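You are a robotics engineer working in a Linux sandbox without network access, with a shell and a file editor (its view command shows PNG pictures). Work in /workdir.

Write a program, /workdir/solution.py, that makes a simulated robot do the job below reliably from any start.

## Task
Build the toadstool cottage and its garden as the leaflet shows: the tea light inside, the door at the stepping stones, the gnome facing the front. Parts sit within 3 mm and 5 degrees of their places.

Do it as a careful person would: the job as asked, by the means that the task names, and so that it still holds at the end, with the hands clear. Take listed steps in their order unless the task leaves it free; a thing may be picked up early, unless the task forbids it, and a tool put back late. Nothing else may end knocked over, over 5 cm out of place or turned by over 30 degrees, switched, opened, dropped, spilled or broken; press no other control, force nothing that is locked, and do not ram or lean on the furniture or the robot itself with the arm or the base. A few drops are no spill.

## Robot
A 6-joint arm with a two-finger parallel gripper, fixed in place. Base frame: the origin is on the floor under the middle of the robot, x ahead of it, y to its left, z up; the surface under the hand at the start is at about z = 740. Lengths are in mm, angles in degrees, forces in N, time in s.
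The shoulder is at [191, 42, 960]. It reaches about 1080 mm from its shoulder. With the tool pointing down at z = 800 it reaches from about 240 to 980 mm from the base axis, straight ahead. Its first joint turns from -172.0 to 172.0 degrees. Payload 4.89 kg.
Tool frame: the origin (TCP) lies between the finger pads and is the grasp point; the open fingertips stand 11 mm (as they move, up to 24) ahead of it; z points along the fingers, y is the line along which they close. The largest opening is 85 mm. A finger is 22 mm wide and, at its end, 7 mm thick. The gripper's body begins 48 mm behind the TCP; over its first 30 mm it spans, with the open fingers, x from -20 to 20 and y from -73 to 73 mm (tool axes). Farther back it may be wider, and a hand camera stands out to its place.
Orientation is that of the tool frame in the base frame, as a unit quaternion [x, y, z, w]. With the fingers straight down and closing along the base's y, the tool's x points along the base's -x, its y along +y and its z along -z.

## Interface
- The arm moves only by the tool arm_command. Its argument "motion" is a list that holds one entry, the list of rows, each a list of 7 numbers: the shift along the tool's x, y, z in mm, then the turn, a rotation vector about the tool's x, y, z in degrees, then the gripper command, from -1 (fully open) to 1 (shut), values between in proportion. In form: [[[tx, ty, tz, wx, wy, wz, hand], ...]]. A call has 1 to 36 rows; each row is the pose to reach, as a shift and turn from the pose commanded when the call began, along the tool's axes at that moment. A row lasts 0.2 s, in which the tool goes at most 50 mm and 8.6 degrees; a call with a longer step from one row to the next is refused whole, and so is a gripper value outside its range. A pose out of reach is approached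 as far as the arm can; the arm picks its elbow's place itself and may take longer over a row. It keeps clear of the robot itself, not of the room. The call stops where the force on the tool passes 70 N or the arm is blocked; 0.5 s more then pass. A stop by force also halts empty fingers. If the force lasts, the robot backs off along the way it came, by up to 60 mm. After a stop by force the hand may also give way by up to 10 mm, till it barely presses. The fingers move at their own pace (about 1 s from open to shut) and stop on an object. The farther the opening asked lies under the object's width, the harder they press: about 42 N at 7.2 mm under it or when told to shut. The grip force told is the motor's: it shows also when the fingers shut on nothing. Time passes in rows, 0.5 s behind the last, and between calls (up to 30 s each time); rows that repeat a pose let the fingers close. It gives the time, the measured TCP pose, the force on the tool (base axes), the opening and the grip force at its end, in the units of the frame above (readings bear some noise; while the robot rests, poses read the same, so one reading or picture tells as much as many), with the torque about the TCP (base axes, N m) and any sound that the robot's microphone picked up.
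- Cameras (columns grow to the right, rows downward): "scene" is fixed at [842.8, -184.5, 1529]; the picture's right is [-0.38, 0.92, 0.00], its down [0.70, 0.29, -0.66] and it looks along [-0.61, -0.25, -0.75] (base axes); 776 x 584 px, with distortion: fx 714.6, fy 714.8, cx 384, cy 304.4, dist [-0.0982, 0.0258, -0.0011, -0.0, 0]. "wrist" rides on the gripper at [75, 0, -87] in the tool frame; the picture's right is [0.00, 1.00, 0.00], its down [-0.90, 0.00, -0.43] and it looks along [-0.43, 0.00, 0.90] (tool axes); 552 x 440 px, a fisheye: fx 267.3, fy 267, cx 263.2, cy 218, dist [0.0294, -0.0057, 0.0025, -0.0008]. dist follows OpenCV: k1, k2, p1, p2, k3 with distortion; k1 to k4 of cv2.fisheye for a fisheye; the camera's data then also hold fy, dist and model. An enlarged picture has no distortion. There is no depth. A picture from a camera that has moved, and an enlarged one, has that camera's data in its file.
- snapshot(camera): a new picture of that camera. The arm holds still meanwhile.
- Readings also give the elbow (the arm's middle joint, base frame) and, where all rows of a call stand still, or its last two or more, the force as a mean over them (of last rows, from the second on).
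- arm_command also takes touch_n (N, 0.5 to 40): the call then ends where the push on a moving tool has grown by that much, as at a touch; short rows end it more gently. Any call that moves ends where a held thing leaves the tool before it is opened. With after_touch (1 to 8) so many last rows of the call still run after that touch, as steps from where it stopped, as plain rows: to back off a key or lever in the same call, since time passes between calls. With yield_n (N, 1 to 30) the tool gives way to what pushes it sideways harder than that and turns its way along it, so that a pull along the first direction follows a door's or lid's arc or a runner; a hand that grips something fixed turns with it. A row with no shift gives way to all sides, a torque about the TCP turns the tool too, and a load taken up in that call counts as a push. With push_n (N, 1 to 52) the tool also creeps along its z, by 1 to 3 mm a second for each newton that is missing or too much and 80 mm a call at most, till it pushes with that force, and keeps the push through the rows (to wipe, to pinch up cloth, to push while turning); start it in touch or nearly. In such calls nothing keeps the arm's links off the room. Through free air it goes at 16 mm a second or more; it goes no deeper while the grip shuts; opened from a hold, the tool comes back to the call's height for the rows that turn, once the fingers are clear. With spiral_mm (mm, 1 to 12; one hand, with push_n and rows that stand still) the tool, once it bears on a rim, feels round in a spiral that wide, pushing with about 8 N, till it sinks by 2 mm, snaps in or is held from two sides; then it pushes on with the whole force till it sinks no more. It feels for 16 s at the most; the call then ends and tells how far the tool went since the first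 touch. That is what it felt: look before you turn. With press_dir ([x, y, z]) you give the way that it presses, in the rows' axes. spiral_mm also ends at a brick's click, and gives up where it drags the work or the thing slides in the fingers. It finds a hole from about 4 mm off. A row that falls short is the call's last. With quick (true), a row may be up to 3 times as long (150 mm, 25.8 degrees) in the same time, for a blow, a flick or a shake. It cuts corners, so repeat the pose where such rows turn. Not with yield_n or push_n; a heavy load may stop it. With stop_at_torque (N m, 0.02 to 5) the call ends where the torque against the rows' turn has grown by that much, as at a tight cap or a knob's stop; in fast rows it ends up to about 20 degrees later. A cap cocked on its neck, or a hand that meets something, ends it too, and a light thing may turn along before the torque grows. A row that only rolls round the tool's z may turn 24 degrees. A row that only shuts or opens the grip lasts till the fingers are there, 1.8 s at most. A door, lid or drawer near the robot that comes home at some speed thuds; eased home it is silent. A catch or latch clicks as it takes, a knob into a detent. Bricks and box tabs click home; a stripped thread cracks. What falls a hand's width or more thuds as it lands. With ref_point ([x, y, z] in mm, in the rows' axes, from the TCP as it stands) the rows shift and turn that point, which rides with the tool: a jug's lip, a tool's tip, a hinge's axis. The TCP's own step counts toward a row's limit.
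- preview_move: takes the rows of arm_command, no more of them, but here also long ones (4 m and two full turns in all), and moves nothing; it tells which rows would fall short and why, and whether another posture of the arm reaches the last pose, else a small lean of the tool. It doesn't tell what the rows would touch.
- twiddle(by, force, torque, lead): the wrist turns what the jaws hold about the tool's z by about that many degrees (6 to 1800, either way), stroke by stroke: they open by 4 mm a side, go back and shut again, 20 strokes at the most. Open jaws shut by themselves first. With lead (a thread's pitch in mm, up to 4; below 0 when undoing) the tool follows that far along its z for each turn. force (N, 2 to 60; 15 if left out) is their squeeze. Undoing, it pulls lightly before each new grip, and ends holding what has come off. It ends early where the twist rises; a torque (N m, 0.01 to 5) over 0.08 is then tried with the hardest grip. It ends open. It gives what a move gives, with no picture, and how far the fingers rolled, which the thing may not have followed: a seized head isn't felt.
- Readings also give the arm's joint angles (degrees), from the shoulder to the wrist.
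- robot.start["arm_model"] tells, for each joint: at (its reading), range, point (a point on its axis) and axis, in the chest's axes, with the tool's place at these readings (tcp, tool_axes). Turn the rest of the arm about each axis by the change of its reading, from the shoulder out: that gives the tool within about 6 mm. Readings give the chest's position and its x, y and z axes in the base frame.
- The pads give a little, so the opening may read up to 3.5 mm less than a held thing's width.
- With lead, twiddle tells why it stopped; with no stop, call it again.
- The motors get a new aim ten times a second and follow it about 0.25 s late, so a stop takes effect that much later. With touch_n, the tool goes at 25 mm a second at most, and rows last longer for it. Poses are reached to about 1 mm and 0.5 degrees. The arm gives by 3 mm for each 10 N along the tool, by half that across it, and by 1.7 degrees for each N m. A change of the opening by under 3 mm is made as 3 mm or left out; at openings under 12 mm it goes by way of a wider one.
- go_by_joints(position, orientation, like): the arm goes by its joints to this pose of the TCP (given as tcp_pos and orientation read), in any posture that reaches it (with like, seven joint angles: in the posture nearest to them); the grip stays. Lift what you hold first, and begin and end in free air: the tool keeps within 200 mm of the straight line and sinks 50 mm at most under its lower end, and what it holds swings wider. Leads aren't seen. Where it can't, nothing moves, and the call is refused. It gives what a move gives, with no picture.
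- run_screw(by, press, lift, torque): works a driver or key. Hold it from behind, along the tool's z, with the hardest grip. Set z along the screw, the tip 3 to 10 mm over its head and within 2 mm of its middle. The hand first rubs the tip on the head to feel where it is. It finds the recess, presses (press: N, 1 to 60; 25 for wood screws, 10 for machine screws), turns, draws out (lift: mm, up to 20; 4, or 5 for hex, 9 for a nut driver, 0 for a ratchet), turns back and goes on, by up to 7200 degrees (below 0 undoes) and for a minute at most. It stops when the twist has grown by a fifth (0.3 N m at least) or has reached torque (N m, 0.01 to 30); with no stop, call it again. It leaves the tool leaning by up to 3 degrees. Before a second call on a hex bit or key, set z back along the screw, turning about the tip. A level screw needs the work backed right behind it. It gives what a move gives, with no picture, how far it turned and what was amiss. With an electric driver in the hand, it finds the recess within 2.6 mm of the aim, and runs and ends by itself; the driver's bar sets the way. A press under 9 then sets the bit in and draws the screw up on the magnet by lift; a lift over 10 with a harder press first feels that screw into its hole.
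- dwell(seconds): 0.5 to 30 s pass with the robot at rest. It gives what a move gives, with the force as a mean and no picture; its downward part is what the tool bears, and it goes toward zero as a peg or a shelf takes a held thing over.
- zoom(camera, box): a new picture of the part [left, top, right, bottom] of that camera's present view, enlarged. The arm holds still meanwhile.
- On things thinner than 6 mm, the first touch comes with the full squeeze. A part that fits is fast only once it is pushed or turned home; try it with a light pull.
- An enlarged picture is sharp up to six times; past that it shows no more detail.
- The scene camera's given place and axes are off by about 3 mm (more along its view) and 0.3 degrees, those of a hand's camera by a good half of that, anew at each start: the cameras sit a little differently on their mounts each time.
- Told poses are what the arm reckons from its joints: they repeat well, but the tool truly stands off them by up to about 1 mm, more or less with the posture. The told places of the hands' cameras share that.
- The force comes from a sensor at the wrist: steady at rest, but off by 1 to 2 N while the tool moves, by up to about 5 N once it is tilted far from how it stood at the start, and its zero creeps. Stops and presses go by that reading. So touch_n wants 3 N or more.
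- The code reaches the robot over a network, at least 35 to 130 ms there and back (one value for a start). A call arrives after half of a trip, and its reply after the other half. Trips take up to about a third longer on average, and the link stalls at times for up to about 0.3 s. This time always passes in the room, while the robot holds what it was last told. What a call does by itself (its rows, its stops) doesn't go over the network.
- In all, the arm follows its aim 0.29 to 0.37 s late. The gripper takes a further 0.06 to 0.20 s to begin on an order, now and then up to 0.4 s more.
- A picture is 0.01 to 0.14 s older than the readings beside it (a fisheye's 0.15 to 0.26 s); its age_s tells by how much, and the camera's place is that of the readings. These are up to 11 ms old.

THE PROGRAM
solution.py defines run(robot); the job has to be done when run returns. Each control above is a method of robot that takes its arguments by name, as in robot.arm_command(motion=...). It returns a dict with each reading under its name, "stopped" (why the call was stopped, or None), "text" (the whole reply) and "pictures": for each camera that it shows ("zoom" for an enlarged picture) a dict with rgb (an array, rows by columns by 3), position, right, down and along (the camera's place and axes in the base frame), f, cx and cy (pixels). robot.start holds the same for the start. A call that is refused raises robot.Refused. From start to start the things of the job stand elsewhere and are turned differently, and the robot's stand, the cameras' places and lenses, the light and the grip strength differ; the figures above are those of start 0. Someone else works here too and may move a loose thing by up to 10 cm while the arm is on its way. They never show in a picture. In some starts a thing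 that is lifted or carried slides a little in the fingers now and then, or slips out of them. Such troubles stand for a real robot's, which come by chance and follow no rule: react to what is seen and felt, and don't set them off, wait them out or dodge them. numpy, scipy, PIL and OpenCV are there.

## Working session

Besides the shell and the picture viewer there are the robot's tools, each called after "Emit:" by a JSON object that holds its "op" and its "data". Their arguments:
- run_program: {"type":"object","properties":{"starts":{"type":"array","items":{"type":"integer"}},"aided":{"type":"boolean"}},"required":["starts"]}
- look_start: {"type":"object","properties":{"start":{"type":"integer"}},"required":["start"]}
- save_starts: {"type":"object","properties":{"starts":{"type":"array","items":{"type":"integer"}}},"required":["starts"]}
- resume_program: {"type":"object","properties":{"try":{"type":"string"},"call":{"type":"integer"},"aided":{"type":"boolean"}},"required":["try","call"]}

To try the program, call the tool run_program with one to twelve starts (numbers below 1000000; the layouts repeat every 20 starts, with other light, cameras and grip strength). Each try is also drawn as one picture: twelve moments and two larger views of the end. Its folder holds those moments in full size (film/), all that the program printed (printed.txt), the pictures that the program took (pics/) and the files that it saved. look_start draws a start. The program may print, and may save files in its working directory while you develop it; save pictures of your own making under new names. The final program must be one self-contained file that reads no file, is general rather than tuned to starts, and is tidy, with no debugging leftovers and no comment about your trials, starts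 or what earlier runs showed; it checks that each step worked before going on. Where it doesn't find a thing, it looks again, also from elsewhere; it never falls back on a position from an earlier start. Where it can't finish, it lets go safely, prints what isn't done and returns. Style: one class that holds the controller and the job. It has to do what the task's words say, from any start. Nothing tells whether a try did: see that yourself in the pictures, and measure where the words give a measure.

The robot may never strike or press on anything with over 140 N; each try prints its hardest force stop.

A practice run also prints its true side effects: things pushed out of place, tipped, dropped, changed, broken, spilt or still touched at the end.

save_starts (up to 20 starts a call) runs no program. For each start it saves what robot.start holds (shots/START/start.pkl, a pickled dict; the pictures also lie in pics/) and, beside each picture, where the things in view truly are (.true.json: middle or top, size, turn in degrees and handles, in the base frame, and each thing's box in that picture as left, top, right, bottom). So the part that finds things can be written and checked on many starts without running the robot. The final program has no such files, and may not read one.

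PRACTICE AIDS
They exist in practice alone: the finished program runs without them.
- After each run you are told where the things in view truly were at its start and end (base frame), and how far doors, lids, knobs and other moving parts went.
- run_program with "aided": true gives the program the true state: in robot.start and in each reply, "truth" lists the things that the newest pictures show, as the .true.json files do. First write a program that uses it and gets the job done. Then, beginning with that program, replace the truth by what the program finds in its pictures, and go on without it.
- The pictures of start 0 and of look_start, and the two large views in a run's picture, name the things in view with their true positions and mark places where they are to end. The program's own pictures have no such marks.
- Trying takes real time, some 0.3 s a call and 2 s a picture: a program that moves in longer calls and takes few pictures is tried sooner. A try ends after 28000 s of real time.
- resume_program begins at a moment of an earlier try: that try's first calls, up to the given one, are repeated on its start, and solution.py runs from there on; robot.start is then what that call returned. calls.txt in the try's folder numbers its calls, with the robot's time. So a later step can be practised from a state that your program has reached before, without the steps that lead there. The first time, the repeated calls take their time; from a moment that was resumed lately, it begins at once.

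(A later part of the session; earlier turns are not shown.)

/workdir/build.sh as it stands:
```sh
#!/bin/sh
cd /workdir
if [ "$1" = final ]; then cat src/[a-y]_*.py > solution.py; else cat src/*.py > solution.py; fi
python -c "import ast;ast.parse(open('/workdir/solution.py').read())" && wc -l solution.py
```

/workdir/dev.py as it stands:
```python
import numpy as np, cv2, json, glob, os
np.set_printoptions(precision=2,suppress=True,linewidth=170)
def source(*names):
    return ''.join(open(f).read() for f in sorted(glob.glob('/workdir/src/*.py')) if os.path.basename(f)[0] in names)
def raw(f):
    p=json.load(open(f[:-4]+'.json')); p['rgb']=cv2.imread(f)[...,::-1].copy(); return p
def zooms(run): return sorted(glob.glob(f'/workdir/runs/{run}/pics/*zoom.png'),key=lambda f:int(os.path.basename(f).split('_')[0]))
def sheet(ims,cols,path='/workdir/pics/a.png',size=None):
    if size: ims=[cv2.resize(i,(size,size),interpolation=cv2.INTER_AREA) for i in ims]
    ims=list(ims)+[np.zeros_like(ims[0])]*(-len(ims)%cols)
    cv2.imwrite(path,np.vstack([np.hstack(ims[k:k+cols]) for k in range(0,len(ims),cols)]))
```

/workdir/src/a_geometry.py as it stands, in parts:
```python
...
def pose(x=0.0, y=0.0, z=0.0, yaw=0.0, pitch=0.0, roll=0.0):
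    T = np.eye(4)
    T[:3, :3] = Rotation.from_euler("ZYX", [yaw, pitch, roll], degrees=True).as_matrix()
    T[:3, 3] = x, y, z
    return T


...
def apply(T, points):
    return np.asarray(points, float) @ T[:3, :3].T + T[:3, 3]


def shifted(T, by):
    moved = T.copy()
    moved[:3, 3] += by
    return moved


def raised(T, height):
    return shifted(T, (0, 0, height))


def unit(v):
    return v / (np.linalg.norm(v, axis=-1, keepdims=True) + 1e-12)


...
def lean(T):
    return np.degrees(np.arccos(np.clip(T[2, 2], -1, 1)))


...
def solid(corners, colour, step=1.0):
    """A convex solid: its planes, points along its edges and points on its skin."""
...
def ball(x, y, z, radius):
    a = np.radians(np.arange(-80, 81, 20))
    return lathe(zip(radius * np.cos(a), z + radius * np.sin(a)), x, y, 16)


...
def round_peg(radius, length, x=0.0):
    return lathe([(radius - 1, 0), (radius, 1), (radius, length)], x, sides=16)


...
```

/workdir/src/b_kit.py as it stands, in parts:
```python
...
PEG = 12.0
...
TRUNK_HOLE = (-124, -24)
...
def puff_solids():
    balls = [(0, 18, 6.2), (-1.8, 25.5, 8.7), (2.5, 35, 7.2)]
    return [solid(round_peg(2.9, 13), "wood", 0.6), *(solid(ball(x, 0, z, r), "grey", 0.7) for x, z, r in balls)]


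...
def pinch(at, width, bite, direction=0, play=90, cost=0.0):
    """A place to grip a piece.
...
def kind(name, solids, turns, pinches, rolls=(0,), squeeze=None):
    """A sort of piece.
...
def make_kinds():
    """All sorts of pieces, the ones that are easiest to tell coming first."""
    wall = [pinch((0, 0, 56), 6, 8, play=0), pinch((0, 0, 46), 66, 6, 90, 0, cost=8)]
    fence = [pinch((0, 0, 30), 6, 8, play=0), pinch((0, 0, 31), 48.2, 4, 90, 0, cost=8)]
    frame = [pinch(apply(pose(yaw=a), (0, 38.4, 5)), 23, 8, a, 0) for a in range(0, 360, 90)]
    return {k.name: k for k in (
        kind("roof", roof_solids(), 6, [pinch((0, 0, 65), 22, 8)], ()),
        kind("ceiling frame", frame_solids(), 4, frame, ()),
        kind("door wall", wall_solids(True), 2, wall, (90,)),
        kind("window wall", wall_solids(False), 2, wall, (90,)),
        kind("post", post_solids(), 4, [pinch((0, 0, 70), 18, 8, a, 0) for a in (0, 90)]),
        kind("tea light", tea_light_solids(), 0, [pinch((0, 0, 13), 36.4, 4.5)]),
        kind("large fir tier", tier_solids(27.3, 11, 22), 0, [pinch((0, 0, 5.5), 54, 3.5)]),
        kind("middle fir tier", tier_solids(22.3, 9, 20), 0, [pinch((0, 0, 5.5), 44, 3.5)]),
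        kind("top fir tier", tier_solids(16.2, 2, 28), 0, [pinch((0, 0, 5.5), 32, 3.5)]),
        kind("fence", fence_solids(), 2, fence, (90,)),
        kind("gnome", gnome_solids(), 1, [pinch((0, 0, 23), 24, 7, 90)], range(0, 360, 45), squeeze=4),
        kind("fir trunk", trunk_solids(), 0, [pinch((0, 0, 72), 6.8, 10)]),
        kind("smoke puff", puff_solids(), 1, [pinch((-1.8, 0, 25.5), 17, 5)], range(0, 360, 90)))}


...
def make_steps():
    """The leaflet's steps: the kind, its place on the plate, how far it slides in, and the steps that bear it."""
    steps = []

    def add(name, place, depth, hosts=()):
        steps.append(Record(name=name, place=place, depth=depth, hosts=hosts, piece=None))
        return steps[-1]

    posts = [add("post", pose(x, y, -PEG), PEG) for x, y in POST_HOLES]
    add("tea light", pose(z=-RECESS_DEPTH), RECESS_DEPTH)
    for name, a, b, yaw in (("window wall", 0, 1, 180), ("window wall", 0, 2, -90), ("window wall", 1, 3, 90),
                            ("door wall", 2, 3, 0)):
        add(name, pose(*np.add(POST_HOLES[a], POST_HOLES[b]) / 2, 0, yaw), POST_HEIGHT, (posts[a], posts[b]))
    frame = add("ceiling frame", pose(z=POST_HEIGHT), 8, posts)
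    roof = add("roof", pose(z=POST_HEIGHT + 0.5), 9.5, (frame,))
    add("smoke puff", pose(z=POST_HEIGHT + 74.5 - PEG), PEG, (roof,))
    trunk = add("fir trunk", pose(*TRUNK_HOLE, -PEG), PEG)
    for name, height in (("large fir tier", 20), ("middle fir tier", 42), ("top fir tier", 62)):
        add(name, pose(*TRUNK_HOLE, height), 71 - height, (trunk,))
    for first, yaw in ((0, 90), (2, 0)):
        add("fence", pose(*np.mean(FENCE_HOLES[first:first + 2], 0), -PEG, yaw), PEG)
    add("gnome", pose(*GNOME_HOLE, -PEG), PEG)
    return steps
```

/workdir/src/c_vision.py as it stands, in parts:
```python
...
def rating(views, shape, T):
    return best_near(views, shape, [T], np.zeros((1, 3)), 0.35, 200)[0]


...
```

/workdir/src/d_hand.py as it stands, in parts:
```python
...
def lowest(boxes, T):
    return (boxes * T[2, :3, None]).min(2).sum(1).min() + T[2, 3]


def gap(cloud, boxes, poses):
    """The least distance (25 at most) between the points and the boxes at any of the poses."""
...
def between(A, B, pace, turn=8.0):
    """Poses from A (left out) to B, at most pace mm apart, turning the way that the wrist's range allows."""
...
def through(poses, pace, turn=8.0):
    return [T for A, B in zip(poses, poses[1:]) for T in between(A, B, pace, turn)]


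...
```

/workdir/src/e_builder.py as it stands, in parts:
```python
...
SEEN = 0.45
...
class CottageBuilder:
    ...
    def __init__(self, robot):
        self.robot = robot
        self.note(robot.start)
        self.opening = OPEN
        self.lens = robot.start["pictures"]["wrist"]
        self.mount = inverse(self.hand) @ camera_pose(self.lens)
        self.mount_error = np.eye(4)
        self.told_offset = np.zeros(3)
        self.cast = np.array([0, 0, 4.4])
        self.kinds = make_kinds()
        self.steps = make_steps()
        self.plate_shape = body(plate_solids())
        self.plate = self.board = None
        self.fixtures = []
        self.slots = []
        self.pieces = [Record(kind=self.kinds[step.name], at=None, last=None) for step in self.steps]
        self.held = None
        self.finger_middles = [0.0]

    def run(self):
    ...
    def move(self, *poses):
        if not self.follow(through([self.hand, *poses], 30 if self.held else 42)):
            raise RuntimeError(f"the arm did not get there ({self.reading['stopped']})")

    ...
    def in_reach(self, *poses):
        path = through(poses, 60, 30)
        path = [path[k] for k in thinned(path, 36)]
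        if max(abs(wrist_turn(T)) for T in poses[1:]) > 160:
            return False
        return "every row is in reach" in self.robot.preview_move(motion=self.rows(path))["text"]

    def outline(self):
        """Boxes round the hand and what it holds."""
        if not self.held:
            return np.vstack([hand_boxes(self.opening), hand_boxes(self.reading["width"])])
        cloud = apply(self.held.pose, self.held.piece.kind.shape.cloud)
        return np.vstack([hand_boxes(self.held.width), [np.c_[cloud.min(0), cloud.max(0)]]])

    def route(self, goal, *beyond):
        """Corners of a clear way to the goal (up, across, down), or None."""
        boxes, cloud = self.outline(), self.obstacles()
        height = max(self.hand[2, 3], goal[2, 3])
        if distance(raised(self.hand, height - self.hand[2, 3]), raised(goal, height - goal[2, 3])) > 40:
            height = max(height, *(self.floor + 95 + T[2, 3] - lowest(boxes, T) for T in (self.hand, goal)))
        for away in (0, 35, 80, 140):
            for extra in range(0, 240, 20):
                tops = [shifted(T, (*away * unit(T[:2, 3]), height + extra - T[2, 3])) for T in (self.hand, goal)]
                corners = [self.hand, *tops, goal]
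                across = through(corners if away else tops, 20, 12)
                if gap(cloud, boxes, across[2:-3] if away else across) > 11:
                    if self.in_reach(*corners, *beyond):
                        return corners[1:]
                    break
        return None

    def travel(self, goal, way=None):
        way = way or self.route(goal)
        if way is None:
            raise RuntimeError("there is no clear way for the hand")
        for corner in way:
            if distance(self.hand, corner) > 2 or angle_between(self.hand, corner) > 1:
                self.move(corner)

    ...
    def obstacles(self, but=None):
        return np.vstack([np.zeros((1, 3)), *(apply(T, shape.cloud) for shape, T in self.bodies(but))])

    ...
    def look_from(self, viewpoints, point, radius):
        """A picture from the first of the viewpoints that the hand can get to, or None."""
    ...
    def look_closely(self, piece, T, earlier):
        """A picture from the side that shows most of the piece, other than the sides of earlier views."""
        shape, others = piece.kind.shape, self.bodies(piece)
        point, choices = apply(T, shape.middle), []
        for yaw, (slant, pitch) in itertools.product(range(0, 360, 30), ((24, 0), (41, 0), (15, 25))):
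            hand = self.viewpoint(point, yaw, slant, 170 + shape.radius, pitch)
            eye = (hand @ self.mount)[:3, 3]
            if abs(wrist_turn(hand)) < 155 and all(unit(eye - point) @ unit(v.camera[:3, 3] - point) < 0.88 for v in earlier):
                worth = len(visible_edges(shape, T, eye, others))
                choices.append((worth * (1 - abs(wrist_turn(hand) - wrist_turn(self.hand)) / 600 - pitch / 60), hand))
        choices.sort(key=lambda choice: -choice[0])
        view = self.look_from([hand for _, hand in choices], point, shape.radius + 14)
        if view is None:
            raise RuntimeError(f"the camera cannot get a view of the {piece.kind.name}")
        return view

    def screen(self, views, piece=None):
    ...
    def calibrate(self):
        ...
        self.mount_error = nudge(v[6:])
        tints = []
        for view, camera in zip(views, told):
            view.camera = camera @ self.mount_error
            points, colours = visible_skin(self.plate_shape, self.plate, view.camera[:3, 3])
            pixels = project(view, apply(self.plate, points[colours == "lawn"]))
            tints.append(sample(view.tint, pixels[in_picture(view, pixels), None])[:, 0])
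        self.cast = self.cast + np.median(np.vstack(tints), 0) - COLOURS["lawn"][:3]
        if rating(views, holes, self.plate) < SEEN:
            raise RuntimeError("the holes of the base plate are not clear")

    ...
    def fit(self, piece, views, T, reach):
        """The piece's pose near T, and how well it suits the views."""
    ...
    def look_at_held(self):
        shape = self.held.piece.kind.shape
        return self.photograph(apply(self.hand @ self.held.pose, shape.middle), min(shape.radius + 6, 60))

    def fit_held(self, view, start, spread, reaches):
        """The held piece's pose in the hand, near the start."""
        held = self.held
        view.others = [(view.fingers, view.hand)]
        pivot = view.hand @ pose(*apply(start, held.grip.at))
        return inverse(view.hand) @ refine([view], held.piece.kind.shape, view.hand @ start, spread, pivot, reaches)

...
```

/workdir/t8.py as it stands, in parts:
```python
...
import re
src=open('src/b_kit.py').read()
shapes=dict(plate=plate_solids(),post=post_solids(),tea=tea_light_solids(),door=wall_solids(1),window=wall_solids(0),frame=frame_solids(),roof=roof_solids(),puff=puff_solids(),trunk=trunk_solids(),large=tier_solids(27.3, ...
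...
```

```bash
cd /workdir && sed -n '421,$p' src/e_builder.py; cat src/z_dev.py; cat lg.sh; cat rp.py
```

```text
    # ---- handling pieces

    def plan(self, piece, places):
        """The best grip with which the piece can be taken and set down at one of the places."""
        kind, others = piece.kind, self.obstacles(piece)
        known = {}

        def room(hand, T, grip, lifts):
            key = (grip.opening, *(hand[:3].round(2).ravel() + 0.0))
            if key not in known:
                known[key] = clearance(others, apply(T, kind.shape.cloud), self.floor, hand, grip, lifts)
            return known[key]

        plans = []
        for grip in grips(kind):
            if len(plans) > 5 and grip.cost > sorted(plan.cost for plan in plans)[5]:
                break
            hand = piece.at @ grip.hand
            first = room(hand, piece.at, grip, (0, 20, 45))
            if first < 1.5:
                continue
            cost = grip.cost + 0.7 * max(0, 6 - first) + abs(wrist_turn(hand)) / 200 + lean(hand) / 40
            for T in sorted(places, key=lambda T: abs(wrist_turn(T @ grip.hand) - wrist_turn(hand))):
                second = room(T @ grip.hand, T, grip, (0, 20, 45, 80))
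                if second > 1.5:
                    swing = abs(wrist_turn(T @ grip.hand) - wrist_turn(hand))
                    plans.append(Record(cost=cost + 0.7 * max(0, 6 - second) + swing / 200, grip=grip, place=T))
                if second > 6:
                    break
        for plan in sorted(plans, key=lambda plan: plan.cost)[:40]:
            hand, end = piece.at @ plan.grip.hand, plan.place @ plan.grip.hand
            if self.in_reach(self.hand, raised(end, 90), end, raised(end, 90)) and self.route(raised(hand, 55), hand):
                return plan
        return None

    def pick(self, piece, grip, views):
        kind = piece.kind
        self.opening = OPEN
        self.travel(raised(piece.at @ grip.hand, 55))
        self.follow([self.hand])
        view = self.photograph(apply(piece.at, kind.shape.middle), kind.shape.radius + 10)
        T, _ = self.fit(piece, [*views, view], piece.at, 0)
        if rating([view], kind.shape, T) < 0.8 * SEEN:
            raise RuntimeError(f"the {kind.name} is no longer where it was")
        if not kind.turns:
            T = T @ pose(yaw=heading(inverse(T) @ piece.at))
        piece.at = T
        hand = T @ grip.hand @ pose(y=-np.median(self.finger_middles))
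        self.set_fingers(grip.opening)
        above = apply(T, kind.shape.cloud)[:, 2].max() - lowest(hand_boxes(grip.opening), hand)
        self.move(raised(hand, min(55, above + 8)))
        touched = not self.feel_down(hand[2, 3] + 1, 5, (hand[2, 3],))
        if touched and self.hand[2, 3] > hand[2, 3] + 2.5:
            self.move(raised(hand, 55))
            raise RuntimeError(f"the fingers met something at the {kind.name}")
        if not touched:
            self.settle(hand)
        in_hand = inverse(self.hand) @ T
        self.set_fingers(0.0 if kind.squeeze is None else grip.width - kind.squeeze)
        width = self.reading["width"]
        if not grip.width - (kind.squeeze or 0) - 3.5 < width < grip.width + 3.5:
            self.set_fingers(grip.opening)
            self.move(raised(hand, 55))
            raise RuntimeError(f"the fingers did not close on the {kind.name}")
        self.held = Record(piece=piece, grip=grip, width=width, pose=in_hand, origin=T)
        piece.at = None
        self.held.view = self.look_at_held()
        self.move(raised(self.hand, 24))
        self.measure_grip()

    def look_at_held(self):
        shape = self.held.piece.kind.shape
        return self.photograph(apply(self.hand @ self.held.pose, shape.middle), min(shape.radius + 6, 60))

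    def fit_held(self, view, start, spread, reaches):
        """The held piece's pose in the hand, near the start."""
        held = self.held
        view.others = [(view.fingers, view.hand)]
        pivot = view.hand @ pose(*apply(start, held.grip.at))
        return inverse(view.hand) @ refine([view], held.piece.kind.shape, view.hand @ start, spread, pivot, reaches)

    def measure_grip(self):
        """Measures how the fingers have drawn the piece between them."""
        held = self.held
        held.pose = self.fit_held(held.view, held.pose, (0, 2, 0, 1.5, 0, 0), (2.5, 1.5, 1, 0.6))
        self.finger_middles.append(apply(held.pose, held.grip.at)[1])

    def insert(self, place, depth):
        """Brings the held piece over its place and lowers it that deep, feeling for the opening if need be."""
        self.travel(raised(place @ inverse(self.held.pose), depth + 25))
        self.follow([self.hand])
        view = self.look_at_held()
        self.fit_held(self.held.view, self.held.pose, (2, 1, 2, 1, 3, 1), (3, 2, 1.2, 0.7, 0.5))
        self.fit_held(view, self.held.pose, (2, 1, 2, 1, 3, 1), (3, 2, 1.2, 0.7, 0.5))
        self.held.pose = self.fit_held(view, self.held.pose, (0, 1, 0, 1, 0, 0), (1.5, 1, 0.6))
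        goal = place @ inverse(self.held.pose)
        seat = goal[2, 3]
        rim = seat + depth
        self.feel_down(rim + 6, 4)
        for offset in search_pattern(0.8, 3):
            self.settle(shifted(raised(goal, depth + 4), offset))
            for force in (4, 8, 14):
                self.feel_down(seat - 3, force, (rim, seat))
                if not seat + 1.2 < self.hand[2, 3] < rim - 2:
                    break
            if self.hand[2, 3] < seat + min(2.5, depth / 2):
                return
            self.move(raised(self.hand, rim + 4 - self.hand[2, 3]))
        raise RuntimeError(f"the {self.held.piece.kind.name} does not go in")

    def release(self):
        held, self.held = self.held, None
        held.piece.at = self.hand @ held.pose
        self.set_fingers(held.grip.opening)
        self.move(raised(self.hand, 55))

    def put_back(self):
        """Returns a held piece to where it was taken from."""
        if self.held:
            self.insert(self.held.origin, PEG)
            self.release()

    def withdraw(self):
        try:
            self.put_back()
            self.opening = OPEN
            self.move(raised(self.hand, max(0, self.floor + 260 - self.hand[2, 3])))
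        except (RuntimeError, self.robot.Refused) as trouble:
            print("While withdrawing:", trouble)

    # ---- the steps

    def place_of(self, step):
        """Where the step's piece belongs, given how the pieces that bear it really stand."""
        place = self.plate @ step.place
        if step.hosts:
            top = (0, 0, step.hosts[0].piece.kind.shape.cloud[:, 2].max())
            real = np.array([apply(host.piece.at, top) for host in step.hosts]) @ [1, 1j, 0]
            drawn = np.array([apply(self.plate @ host.place, top) for host in step.hosts]) @ [1, 1j, 0]
            shift = np.mean(real - drawn)
            turn = np.angle(np.sum((real - real.mean()) * np.conj(drawn - drawn.mean())), deg=True)
            place = shifted(place @ pose(yaw=turn), (shift.real, shift.imag, 0))
        return place

    def sits(self, piece, place):
        shift, turn = deviation(piece.kind, piece.at, place)
        return shift < 2.5 and turn < (20 if piece.kind.name == "smoke puff" else 4)

    def check(self, piece, place):
        """Looks whether a piece that was set down stands at the place."""
        views = []
        for _ in range(2):
            views.append(self.look_closely(piece, place, views))
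        piece.at, merit = self.fit(piece, views, place, 0)
        if merit < SEEN or not self.sits(piece, place):
            raise RuntimeError(f"the {piece.kind.name} does not sit right")

    def carry_out(self, step):
        taken = [other.piece for other in self.steps]
        piece = min((p for p in self.pieces if p.kind.name == step.name and not any(p is q for q in taken)),
                    key=lambda p: np.inf if p.at is None else distance(p.at, self.plate))
        for _ in range(TRIES):
            try:
                self.put_back()
                views = self.locate(piece)
                place = self.place_of(step)
                if self.sits(piece, place):
                    step.piece = piece
                    return
                plan = self.plan(piece, alike(piece.kind, place))
                if plan is None:
                    raise RuntimeError(f"there is no room to grip the {step.name}")
                self.pick(piece, plan.grip, views)
                self.insert(plan.place, step.depth)
                self.release()
                self.check(piece, plan.place)
                step.piece = piece
                return
            except RuntimeError as trouble:
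                print(f"Trying again: {trouble}.")
        raise RuntimeError(f"the {step.name} could not be put in place")


def run(robot):
    CottageBuilder(robot).run()


# ---- development wrapper
import warnings; warnings.filterwarnings('ignore', 'Gimbal')
import json, time as _time, traceback as _tb
np.set_printoptions(precision=2, suppress=True, linewidth=200)
LOG = [None]
def log(*a): print(*a, file=LOG[0], flush=True)
def fmt(T):
    if T is None: return 'None'
    y, p, r = Rotation.from_matrix(T[:3, :3]).as_euler('ZYX', degrees=True)
    return '(%.1f %.1f %.1f|%.1f %.1f %.1f)' % (*T[:3, 3], y, p, r)
def js(o): return o.tolist() if hasattr(o, 'tolist') else str(o)
class Rec:
    def __init__(s, robot):
        s.r = robot; s.start = robot.start; s.Refused = robot.Refused; s.n = 0; s.truth = []; s.zooms = 0; s.tn = -9
        s.f = open('replies.txt', 'w') if getattr(robot, 'replay', 0) != 1 else None
        s.ev = open('events.txt', 'w') if getattr(robot, 'replay', 0) != 1 else None
        s.save('start', {}, robot.start)
    def save(s, name, kw, r):
        if r.get('truth') and r.get('pictures'): s.truth = r['truth']; s.tn = s.n
        if name == 'zoom': s.zooms += 1
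        if s.f:
            r = dict(r); r['pictures'] = {k: {a: b for a, b in p.items() if a != 'rgb'} for k, p in (r.get('pictures') or {}).items()}
            if name != 'preview_move': r['text'] = r.get('text', '')[-150:]
            if name != 'zoom': r.pop('truth', None)
            if 'motion' in kw: kw = dict(kw, motion=[len(kw['motion'][0]), np.round(kw['motion'][0][-1], 2)])
            s.f.write(json.dumps([name, kw, r], default=js) + '\n'); s.f.flush()
    def __getattr__(s, name):
        def f(**kw):
            s.n += 1
            r = getattr(s.r, name)(**kw); s.save(name, kw, r); return r
        return f
class Dev(CottageBuilder):
    def say(s, *a): log('%4d %5.0f' % (s.robot.n, s.reading['time_s']), *a)
    def dump(s, ev, **k):
        if s.robot.ev:
            k.update(ev=ev, n=s.robot.n, mount=s.mount, told_offset=s.told_offset, mount_error=s.mount_error, cast=s.cast, plate=s.plate, pieces=[(p.kind.name, p.at) for p in s.pieces])
            s.robot.ev.write(json.dumps(k, default=js) + '\n'); s.robot.ev.flush()
    def photograph(s, *a, **k):
        v = super().photograph(*a, **k); v.index = s.robot.zooms - 1; v.width = s.reading['width']; return v
    def true(s, name, T):
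        if T is None or s.robot.tn < s.robot.n - 2: return ''
        c = apply(T, s.kinds[name].shape.middle)
        L = [t for t in s.robot.truth if all(w in t['name'] for w in name.split()) and 'centre' in t]
        if not L: return ''
        t = min(L, key=lambda t: np.linalg.norm(t['centre'] - c))
        return 'TRUE d=%s yaw %.0f tilt %s' % (np.round(np.array(t['centre']) - c, 1), wrap(t['yaw'] + 180), t['tilt'])
    def follow(s, path, **o):
        r = super().follow(path, **o)
        if not r: s.say('   stop', o.get('touch_n'), 'to z %.1f' % path[-1][2, 3], 'at', s.reading['tcp_pos'], s.reading['ft_force'], s.reading['width'], '' if 'touch_n' in o else (s.reading['stopped'] or '')[:80])
        return r
    def fit(s, piece, views, T, reach):
        U, m = super().fit(piece, views, T, reach)
        s.dump('fit', kind=piece.kind.name, views=[(v.index, v.width) for v in views], start=T, reach=reach, result=U, merit=m)
        s.say('  fit', piece.kind.name, [v.index for v in views], fmt(U), '%.2f' % m, 'moved', (U - T)[:3, 3], s.true(piece.kind.name, U)); return U, m
    def candidates(s, area, thing, rests, count, piece=None):
        t = _time.time(); f = super().candidates(area, thing, rests, count, piece)
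        s.say('  cand', getattr(thing, 'name', '%.0f' % thing.shape.radius), '%.1fs' % (_time.time() - t), ' '.join('%.2f%s' % (m, fmt(T)) for m, T in f[:2])); return f
    def plan(s, piece, places):
        t = _time.time(); p = super().plan(piece, places)
        s.say('  plan', '%.1fs' % (_time.time() - t), *(('cost %.1f' % p.cost, 'grip', fmt(p.grip.hand), p.grip.opening, 'hand', fmt(p.place @ p.grip.hand)) if p else ('NONE',))); return p
    def fit_held(s, view, start, *a):
        T = super().fit_held(view, start, *a); k = s.held.piece.kind
        s.dump('held', kind=k.name, views=[(view.index, view.width)], start=start, result=T, at=s.held.grip.at)
        s.say('  held', [view.index], view.width, fmt(T), 'moved', (T - start)[:3, 3], '%.2f' % rating([view], k.shape, view.hand @ T), s.true(k.name, view.hand @ T)); return T
    def set_fingers(s, o):
        old = s.opening; super().set_fingers(o)
        if o < old - 1 and o < 21: s.say('   fingers', o, s.reading['width'])
    def insert(s, place, depth, *a):
        super().insert(place, depth, *a); s.say('  seated', fmt(inverse(place) @ s.hand @ s.held.pose))
    def find_square(s, views, shape, g):
        n = len(s.fixtures); T = super().find_square(views, shape, g); s.say('  square', len(s.fixtures) - n, fmt(inverse(g[0]) @ s.fixtures[-1][1])); return T
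    def calibrate(s):
        super().calibrate(); s.say('plate', fmt(s.plate), 'mount', fmt(s.mount_error), s.mount[:3, 3], s.told_offset, s.cast)
    def find_kit(s):
        super().find_kit(); s.say('unseen', [p.kind.name for p in s.pieces if p.at is None])
    def carry_out(s, step):
        s.say('STEP', step.name, 'cpu %.0f' % _time.process_time()); super().carry_out(step)
_print = print
def print(*a, **k):
    _print(*a, **k)
    if 'file' not in k and LOG[0]: _print('!!!', *a, file=LOG[0], flush=True)
def run(robot):
    LOG[0] = LOG[0] or open('log.txt', 'w')
    try: Dev(Rec(robot)).run()
    except Exception: log(_tb.format_exc()); raise
#!/bin/sh
# compact log: lg.sh run
grep -v "fingers\|  cand" runs/$1/log.txt | sed 's/ moved \[[^]]*\]//; s/TRUE //; s/ \+/ /g' | cut -c1-${2:-140}
from dev import *
exec(source('a','b','c','d'))
import sys,re
def replies(run): return [json.loads(l) for l in open(f'/workdir/runs/{run}/replies.txt')]
def events(run): return [json.loads(l) for l in open(f'/workdir/runs/{run}/events.txt')]
K=make_kinds(); A=np.array
def fmt(T):
    import warnings; warnings.filterwarnings('ignore','Gimbal')
    y, p, r = Rotation.from_matrix(T[:3, :3]).as_euler('ZYX', degrees=True)
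    return '(%.1f %.1f %.1f|%.1f %.1f %.1f)' % (*T[:3, 3], y, p, r)
def vec(T): return np.r_[T[:3,3],Rotation.from_matrix(T[:3,:3]).as_rotvec(degrees=True)]
_Z={}
def getview(run,e,index,width):
    if run not in _Z: _Z[run]=zooms(run)
    p=raw(_Z[run][index]); told=shifted(camera_pose(p),-A(e['told_offset']))
    v=make_view(p,told@A(e['mount_error']),e['cast']); v.hand=told@inverse(A(e['mount'])); v.index=index; v.width=width
    v.fingers=body([solid(box(*b),'dark',12) for b in hand_boxes(width)[1:]]); v.others=[(v.fingers,v.hand)]
    return v
def overlay(view,items,size=400,gamma=.75):
    zoom=size/view.rgb.shape[0]
    im=(255*(view.rgb/255)**gamma).astype(np.uint8)[...,::-1].copy()
    im=cv2.resize(im,(size,size),interpolation=cv2.INTER_AREA)
    for (sh,T),c in zip(items,((255,0,255),(255,255,0),(0,255,255))):
        for p in trace(view,sh,T,3000).pixels: cv2.circle(im,(int(round(((p[0]+.5)*zoom-.5)*8)),int(round(((p[1]+.5)*zoom-.5)*8))),4,c,-1,cv2.LINE_AA,3)
    cv2.putText(im,str(getattr(view,'index','')),(3,14),0,.5,(255,255,255),1)
    return im
```

```bash
cd /workdir; cat dev.py; ls runs | tail -8; ls runs/015_start0 | head
```

```text
import numpy as np, cv2, json, glob, os
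np.set_printoptions(precision=2,suppress=True,linewidth=170)
def source(*names):
    return ''.join(open(f).read() for f in sorted(glob.glob('/workdir/src/*.py')) if os.path.basename(f)[0] in names)
def raw(f):
    p=json.load(open(f[:-4]+'.json')); p['rgb']=cv2.imread(f)[...,::-1].copy(); return p
def zooms(run): return sorted(glob.glob(f'/workdir/runs/{run}/pics/*zoom.png'),key=lambda f:int(os.path.basename(f).split('_')[0]))
def sheet(ims,cols,path='/workdir/pics/a.png',size=None):
    if size: ims=[cv2.resize(i,(size,size),interpolation=cv2.INTER_AREA) for i in ims]
    ims=list(ims)+[np.zeros_like(ims[0])]*(-len(ims)%cols)
    cv2.imwrite(path,np.vstack([np.hstack(ims[k:k+cols]) for k in range(0,len(ims),cols)]))
012_start0
013_start0
013_start1
014_start0
015_start0
015_start2
015_start3
015_start4
calls.txt
events.txt
film
film.png
log.txt
pics
printed.txt
replies.txt
solution.py
```

```bash
cd /workdir && ./lg.sh 015_start0 | tail -75
```

```text
 695 748 fit fir trunk [89, 90] (539.4 -345.9 749.9|0.1 0.0 0.0) 0.70 d=[-0.4 -0.1 -0.4] yaw 0 tilt 0
 706 763 held [91] 6.8 (0.4 -0.3 -86.3|45.1 0.5 -0.6) 0.53 d=[-0.1 -0.5 0.7] yaw 0 tilt 0
 712 772 held [91] 6.8 (0.9 -0.3 -86.1|45.1 0.3 -0.8) 0.53 d=[-341.3 -243.3 41.5] yaw -45 tilt 1
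 712 772 held [92] 6.8 (0.8 -0.1 -86.0|45.1 0.2 -0.6) 0.52 d=[-0.1 -0.2 -0.4] yaw -45 tilt 1
 712 772 held [92] 6.8 (0.4 -0.1 -86.3|45.1 0.4 -0.5) 0.52 d=[-0.1 -0.4 -0.1] yaw -45 tilt 1
 715 779 seated (-0.1 -0.0 -2.1|-0.0 -0.1 0.1)
 729 790 fit fir trunk [93, 94] (198.8 -588.8 753.9|-44.8 0.0 0.0) 0.59 d=[-0.8 -0.2 -2.4] yaw -45 tilt 0
 729 790 STEP large fir tier cpu 65
 735 795 fit large fir tier [95] (239.6 -413.1 746.9|-0.1 0.0 0.0) 0.65 d=[-0.6 0.1 0.1] yaw 0 tilt 0
 737 795 plan 1.3s cost 0.2 grip (0.0 0.0 22.0|-90.0 0.0 0.0) 68 hand (198.8 -588.8 807.9|-134.8 0.0 0.0)
 743 801 fit large fir tier [95, 96] (239.6 -413.0 746.9|-0.1 0.0 0.0) 0.72 d=[-0.6 -0. 0.1] yaw 0 tilt 0
 754 816 held [97] 54.0 (0.3 0.2 -22.2|89.9 0.1 -0.0) 0.66 d=[-0.6 -0.3 -0.1] yaw 0 tilt 0
 759 820 held [97] 54.0 (0.9 0.3 -20.5|90.0 -0.3 -4.6) 0.71 d=[ -41.7 -176.6 113.2] yaw -44 tilt 0
 759 820 held [98] 54.0 (0.9 0.4 -20.6|90.1 -0.4 -4.5) 0.63 d=[-1.2 -0.3 -1.3] yaw -44 tilt 0
 759 820 held [98] 54.0 (0.3 0.2 -22.2|89.9 0.1 -0.0) 0.60 d=[-1. -0.2 0.3] yaw -44 tilt 0
 766 836 seated (-0.2 0.2 -2.1|-0.3 0.1 0.1)
 780 848 fit large fir tier [99, 100] (198.9 -588.5 785.9|-44.8 0.0 0.0) 0.65 d=[-0.9 0.5 -1.9] yaw -45 tilt 0
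 780 848 STEP middle fir tier cpu 68
 786 853 fit middle fir tier [101] (157.3 -413.0 746.9|-0.1 0.0 0.0) 0.65 d=[-0.3 -0. 0.2] yaw 0 tilt 0
 788 853 plan 1.0s cost 0.2 grip (0.0 0.0 23.6|-105.0 0.0 0.0) 58 hand (198.8 -588.8 831.5|-119.8 0.0 0.0)
 794 859 fit middle fir tier [101, 102] (157.6 -413.1 746.9|-0.1 0.0 0.0) 0.70 d=[-0.6 0.1 0.2] yaw 0 tilt 0
 805 873 held [103] 42.5 (-0.1 -0.0 -23.4|105.0 -0.2 -0.1) 0.61 d=[-0.5 -0.3 -0.1] yaw 0 tilt 1
 810 878 held [103] 42.5 (0.8 0.3 -21.9|105.0 0.9 -4.5) 0.65 d=[ 40.3 -176.1 113.4] yaw -14 tilt 0
 810 878 held [104] 42.5 (0.9 0.3 -21.8|105.0 0.8 -5.0) 0.62 d=[-0.8 -0.7 -1.3] yaw -14 tilt 0
 810 878 held [104] 42.5 (-0.1 -0.2 -23.4|105.0 0.2 0.0) 0.56 d=[-0.5 -1. 0.3] yaw -14 tilt 0
 816 890 seated (-0.2 0.1 -2.2|0.1 0.3 -0.0)
 830 902 fit middle fir tier [105, 106] (198.7 -589.3 807.9|-14.8 0.0 0.0) 0.67 d=[ 0.3 0.3 -1.8] yaw -14 tilt 0
 830 902 STEP top fir tier cpu 70
 836 907 fit top fir tier [107] (157.6 -324.7 746.9|-0.1 0.0 0.0) 0.60 d=[-0.6 0.7 0.2] yaw -172 tilt 0
 838 907 plan 1.0s cost 0.1 grip (0.0 0.0 24.9|-90.0 0.0 0.0) 46 hand (198.8 -588.8 852.8|-89.8 0.0 0.0)
 844 912 fit top fir tier [107, 108] (157.1 -322.9 750.3|-0.1 -0.8 -2.5) 0.70 d=[ 0.1 -1.7 -3.2] yaw -172 tilt 0
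 855 928 held [109] 31.5 (0.3 -0.2 -25.5|90.1 0.8 0.1) 0.57 d=[-0.5 -2. -3.2] yaw -171 tilt 1
 860 933 held [109] 31.5 (-1.0 0.2 -23.5|90.0 0.0 -0.9) 0.56 d=[ 43.3 -269.6 105.8] yaw -170 tilt 3
 860 933 held [110] 31.5 (-0.9 -0.5 -22.9|90.0 1.5 -2.3) 0.54 d=[ 0.5 -3.5 -5.7] yaw -170 tilt 3
 860 933 held [110] 31.5 (0.3 -0.3 -25.5|90.1 1.5 0.1) 0.54 d=[ 0.3 -1.7 -3.1] yaw -170 tilt 3
 867 945 stop 4 to z 850.4 at [198.4, -588.9, 855.0] [0.0, -0.8, 2.4] 31.5 
 868 946 seated (-0.5 -1.1 0.6|-0.0 -0.3 -0.2)
 881 958 fit top fir tier [111, 112] (198.9 -588.4 827.9|0.2 0.0 0.0) 0.56 d=[ 0.1 -0.6 -1.8] yaw -170 tilt 0
 881 958 STEP fence cpu 72
 887 963 fit fence [113] (304.0 -347.8 749.9|0.9 0.0 0.0) 0.76 
 889 963 plan 0.8s cost 0.7 grip (0.0 0.0 46.0|0.0 0.0 0.0) 20 hand (169.0 -527.2 799.9|-89.8 0.0 0.0)
 895 969 fit fence [113, 114] (303.2 -346.7 751.6|0.3 0.1 -0.1) 0.74 
 906 985 held [115] 6.0 (-0.4 0.1 -46.1|0.2 0.2 -0.2) 0.35 
 912 992 held [115] 6.0 (0.1 0.1 -46.4|0.1 0.7 -0.2) 0.37 
 912 992 held [116] 6.0 (0.3 0.4 -46.6|1.1 0.8 -0.3) 0.54 
 912 992 held [116] 6.0 (-0.4 0.1 -46.1|0.2 0.2 -0.2) 0.48 
 916 1000 stop 4 to z 797.0 at [168.6, -527.5, 800.8] [-0.3, -0.5, 0.7] 6.0 
 916 1000 seated (0.1 -0.0 0.8|0.3 -0.1 0.2)
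 930 1012 fit fence [117, 118] (168.9 -527.6 753.9|-89.6 0.0 0.0) 0.56 
 930 1012 STEP fence cpu 75
 936 1018 fit fence [119] (381.6 -345.8 749.9|0.1 0.0 0.0) 0.41 
 963 1038 fit fence [124] (381.4 -347.5 749.9|0.3 0.0 0.0) 0.74 
 965 1038 plan 1.2s cost 0.4 grip (0.0 0.0 46.0|0.0 0.0 0.0) 20 hand (205.9 -493.0 799.9|0.2 0.0 0.0)
 971 1046 fit fence [124, 125] (381.4 -346.5 751.3|0.2 -0.1 -0.7) 0.72 
 980 1059 held [126] 6.0 (-0.1 0.2 -46.3|-0.0 0.3 0.0) 0.39 
 986 1065 held [126] 6.0 (0.6 0.3 -46.6|0.1 -0.5 0.2) 0.37 
 986 1065 held [127] 6.0 (0.1 0.2 -46.9|0.0 1.2 -0.0) 0.38 
 986 1065 held [127] 6.0 (-0.1 0.1 -46.3|-0.0 0.3 -0.1) 0.37 
 993 1077 stop 4 to z 797.2 at [205.6, -493.7, 800.6] [0.3, -0.8, 1.1] 6.0 
 993 1077 seated (-0.1 -0.5 0.4|-0.0 -0.0 0.0)
1008 1091 fit fence [128, 129] (205.6 -493.3 753.9|0.3 0.0 0.0) 0.72 
1008 1091 STEP gnome cpu 82
1015 1097 fit gnome [130] (433.2 -379.1 746.9|148.2 0.0 0.0) 0.70 
1020 1102 fit gnome [130, 131] (433.3 -378.8 746.9|170.9 0.0 0.0) 0.63 
1029 1110 fit gnome [130, 131, 132] (433.2 -378.8 746.9|170.7 0.0 0.0) 0.64 
1031 1110 plan 26.1s cost 5.8 grip (-3.6 3.6 41.9|135.0 15.0 0.0) 38 hand (242.4 -511.3 795.8|135.2 15.0 0.0)
1037 1136 fit gnome [130, 131, 132, 133] (433.3 -378.9 746.9|170.0 0.0 0.0) 0.65 
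1044 1148 held [134] 20.5 (5.8 -0.3 -41.7|-134.0 11.0 10.5) 0.61 
1051 1158 held [134] 20.5 (6.3 -1.0 -44.1|-134.4 9.1 9.8) 0.61 
1051 1158 held [135] 20.5 (6.6 -0.3 -42.8|-134.4 9.7 10.3) 0.38 
1051 1158 held [135] 20.5 (5.8 -0.9 -41.7|-133.9 10.5 10.9) 0.36 
1058 1170 stop 4 to z 792.7 at [241.7, -511.7, 794.6] [1.5, -0.9, -0.5] 20.5 
1058 1170 seated (0.0 0.0 -1.1|0.1 -0.0 0.0)
1073 1187 fit gnome [136, 137] (245.5 -515.2 753.9|0.8 0.0 0.0) 0.64 
!!! The cottage and its garden are built.
```

```bash
cd /workdir && python - <<'EOF'
import re
p='src/e_builder.py'; s=open(p).read()
s=s.replace("if rating(views, holes, self.plate) < SEEN:","if rating(views, self.plate_shape, self.plate) < SEEN:")
a=s.index("    def route(self, goal, *beyond):"); b=s.index("    def travel(self")
s=s[:a]+'''    def route(self, goal, *beyond):
        """Corners of a clear way to the goal (up, across, down), or None.

        Near the limits of the arm's reach the way up or down slants toward the middle of its range.
        """
        boxes, cloud, ends = self.outline(), self.obstacles(), (self.hand, goal)
        height = max(T[2, 3] for T in ends)
        if np.linalg.norm((goal - self.hand)[:2, 3]) > 40:
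            height = max(height, *(self.floor + 95 + T[2, 3] - lowest(boxes, T) for T in ends))
        ways = [unit(T[:2, 3]) * np.sign(600 - np.hypot(*T[:2, 3])) for T in ends]
        for asides in sorted(itertools.product((0, 40, 110), repeat=2), key=sum):
            for level in height + np.arange(0, 240, 20):
                tops = [shifted(T, (*aside * way, level - T[2, 3])) for T, aside, way in zip(ends, asides, ways)]
                if gap(cloud, boxes, through(tops, 20, 12)) > 11:
                    clear = all(gap(cloud, boxes, between(T, top, 12)) > min(11, 0.8 * gap(cloud, boxes, [T]))
                                for T, top, aside in zip(ends, tops, asides) if aside)
                    if clear and self.in_reach(self.hand, *tops, goal, *beyond):
                        return [*tops, goal]
                    break
        return None

'''+s[b:]
s=s.replace("        self.finger_middles = [0.0]\n","        self.home = self.hand\n")
s=s.replace("hand = T @ grip.hand @ pose(y=-np.median(self.finger_middles))","hand = T @ grip.hand")
s=s.replace("        self.finger_middles.append(apply(held.pose, held.grip.at)[1])\n","")
s=s.replace("self.move(raised(self.hand, max(0, self.floor + 260 - self.hand[2, 3])))","self.travel(self.home)")
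s=s.replace('''        view = self.look_from([hand for _, hand in choices], point, shape.radius + 14)
        if view is None:
            raise RuntimeError(f"the camera cannot get a view of the {piece.kind.name}")
        return view
''','''        return self.look_from([hand for _, hand in choices], point, shape.radius + 14)
''')
s=s.replace('''        views = []
        for _ in range(3 if piece.kind.turns == 1 or lean(T) > 10 else 1):
            views.append(self.look_closely(piece, T, views))
            T, merit = self.fit(piece, views, T, 8 if len(views) == 1 else 3)
''','''        views, merit = [], 0
        for _ in range(3 if piece.kind.turns == 1 or lean(T) > 10 else 1):
            view = self.look_closely(piece, T, views)
            if view:
                views.append(view)
                T, merit = self.fit(piece, views, T, 8 if len(views) == 1 else 3)
''')
s=s.replace('''            views.append(self.look_closely(piece, place, views))
''','''            views += filter(None, [self.look_closely(piece, place, views)])
''')
s=s.replace('''        self.held.pose = self.fit_held(view, self.held.pose, (0, 1, 0, 1, 0, 0), (1.5, 1, 0.6))
''','''        if self.held.piece.kind.squeeze is None:
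            self.held.pose = self.fit_held(view, self.held.pose, (0, 1, 0, 1, 0, 0), (1.5, 1, 0.6))
''')
s=s.replace('''        held.pose = self.fit_held(held.view, held.pose, (0, 2, 0, 1.5, 0, 0), (2.5, 1.5, 1, 0.6))
''','''        if held.piece.kind.squeeze is None:
            held.pose = self.fit_held(held.view, held.pose, (0, 2, 0, 1.5, 0, 0), (2.5, 1.5, 1, 0.6))
''')
s=s.replace('''            if self.hand[2, 3] < seat + min(2.5, depth / 2):
                return
''','''            if self.hand[2, 3] < seat + min(2.5, depth / 2):
                self.fit_held(self.look_at_held(), self.held.pose, (2, 1, 2, 1, 3, 1), (3, 2, 1.2, 0.7, 0.5))
                return
''')
s=s.replace("for force in (4, 8, 14):","for force in (4, 8, 14) if self.held.piece.kind.squeeze is None else (3, 4):")
open(p,'w').write(s)
p='src/b_kit.py'; s=open(p).read()
s=s.replace('pose(*TRUNK_HOLE, -PEG), PEG)','pose(*TRUNK_HOLE, -14), 14)')
s=s.replace('(("large fir tier", 20), ("middle fir tier", 42), ("top fir tier", 62))','(("large fir tier", 18), ("middle fir tier", 40), ("top fir tier", 60))')
s=s.replace("71 - height","69 - height")
s=s.replace("squeeze=4)","squeeze=7)")
open(p,'w').write(s)
EOF
grep -n "puff" runs/015_start0/log.txt runs/015_start2/log.txt | cut -c1-190; cat shots/0/pics/*scene*.true.json 2>/dev/null | head -c 600; ls shots/0 shots/0/pics
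```

```text
runs/015_start0/log.txt:16:  97    74   cand smoke puff 0.8s 0.68(500.7 -390.9 745.8|30.8 0.0 0.0)
runs/015_start0/log.txt:153: 617   669 STEP smoke puff cpu 58
runs/015_start0/log.txt:154: 623   674   fit smoke puff [81] (500.5 -390.8 746.9|48.1 0.0 0.0) 0.59 moved [-0.15  0.01  1.11] TRUE d=[-0.2  0.1 -0.9] yaw 64 tilt 0
runs/015_start0/log.txt:155: 630   681   fit smoke puff [81, 82] (500.2 -390.8 746.9|50.9 0.0 0.0) 0.60 moved [-0.37  0.01  0.  ] TRUE d=[ 0.1  0.1 -0.9] yaw 64 tilt 0
runs/015_start0/log.txt:156: 638   688   fit smoke puff [81, 82, 83] (500.3 -390.8 746.9|51.7 0.0 0.0) 0.62 moved [0.12 0.02 0.  ] TRUE d=[ 0.   0.1 -0.9] yaw 64 tilt 0
runs/015_start0/log.txt:158: 645   694   fit smoke puff [81, 82, 83, 84] (500.2 -390.9 746.9|52.7 0.0 0.0) 0.61 moved [-0.06 -0.11  0.  ] TRUE d=[ 0.1  0.2 -0.9] yaw 64 tilt 0
runs/015_start0/log.txt:166: 682   738   fit smoke puff [87, 88] (323.2 -565.9 895.4|4.4 0.0 0.0) 0.60 moved [-0.06 -0.57  0.  ] TRUE d=[ 0.2  0.8 -0.4] yaw 12 tilt 0
runs/015_start2/log.txt:15:  88    67   cand smoke puff 1.7s 0.59(560.2 -613.9 750.1|118.3 0.0 0.0) 0.34(15.2 -442.8 746.3|-7.8 0.0 0.0)
runs/015_start2/log.txt:16:  88    67   cand smoke puff 13.1s 0.59(560.2 -613.9 750.1|118.3 0.0 0.0) 0.48(42.5 -434.3 745.8|167.9 -78.4 2.4)
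runs/015_start2/log.txt:156: 628   662 STEP smoke puff cpu 66
runs/015_start2/log.txt:157: 634   668   fit smoke puff [81] (559.8 -614.3 747.1|127.7 0.0 0.0) 0.66 moved [-0.46 -0.35 -2.98] TRUE d=[ 0.   1.6 -1.1] yaw 145 tilt 0
runs/015_start2/log.txt:158: 640   673   fit smoke puff [81, 82] (560.2 -613.9 747.1|132.0 0.0 0.0) 0.62 moved [0.38 0.35 0.  ] TRUE d=[-0.4  1.3 -1.1] yaw 145 tilt 0
runs/015_start2/log.txt:159: 646   678   fit smoke puff [81, 82, 83] (560.2 -613.8 747.1|131.4 0.0 0.0) 0.59 moved [0.1  0.12 0.  ] TRUE d=[-0.5  1.2 -1.1] yaw 145 tilt 0
runs/015_start2/log.txt:161: 654   684   fit smoke puff [81, 82, 83, 84] (560.3 -613.7 747.1|132.8 0.0 0.0) 0.58 moved [0.07 0.13 0.  ] TRUE d=[-0.5  1.  -1.1] yaw 145 tilt 0
runs/015_start2/log.txt:169: 687   724   fit smoke puff [87, 88] (321.9 -716.3 895.6|3.0 0.0 0.0) 0.60 moved [-0.13 -0.76  0.  ] TRUE d=[ 0.5  1.3 -0.6] yaw 12 tilt 0
{"time_s": 0.0, "things": [{"name": "grooved corner post", "centre": [539.0, -424.0, 794.0], "size": [18.0, 18.0, 87.0], "yaw": -180.0, "tilt": 0, "foot_top_z": [751.0, 838.0], "box": [275, 465, 302, 510]}, {"name": "grooved corner post", "centre": [489.0, -424.0, 794.0], "size": [18.0, 18.0, 87.0], "yaw": -180.0, "tilt": 0, "foot_top_z": [751.0, 838.0], "box": [295, 428, 320, 474]}, {"name": "grooved corner post", "centre": [439.0, -424.0, 794.0], "size": [18.0, 18.0, 87.0], "yaw": -180.0, "tilt": 0, "foot_top_z": [751.0, 838.0], "box": [315, 395, 338, 441]}, {"name": "grooved corner post", "shots/0:
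pics
start.pkl

shots/0/pics:
000_scene.json
000_scene.png
000_scene.true.json
000_wrist.json
000_wrist.png
000_wrist.true.json
```

```bash
cd /workdir && python - <<'EOF'
p='src/b_kit.py'; s=open(p).read()
s=s.replace('''    balls = [(0, 18, 6.2), (-1.8, 25.5, 8.7), (2.5, 35, 7.2)]
    return [solid(round_peg(2.9, 13), "wood", 0.6), *(solid(ball(x, 0, z, r), "grey", 0.7) for x, z, r in balls)]
''','''    balls = [ball(0, 0, 18, 6.2), ball(-1.75, 0.4, 25.5, 8.7), ball(2.45, -0.5, 35, 7.2)]
    return [solid(round_peg(2.9, 13), "wood", 0.6), *(solid(corners, "grey", 0.7) for corners in balls)]
''')
s=s.replace("pinch((-1.8, 0, 25.5), 17, 5)","pinch((-1.75, 0.4, 25.5), 17, 5)")
open(p,'w').write(s)
EOF
./build.sh
```

```text
1561 solution.py
```

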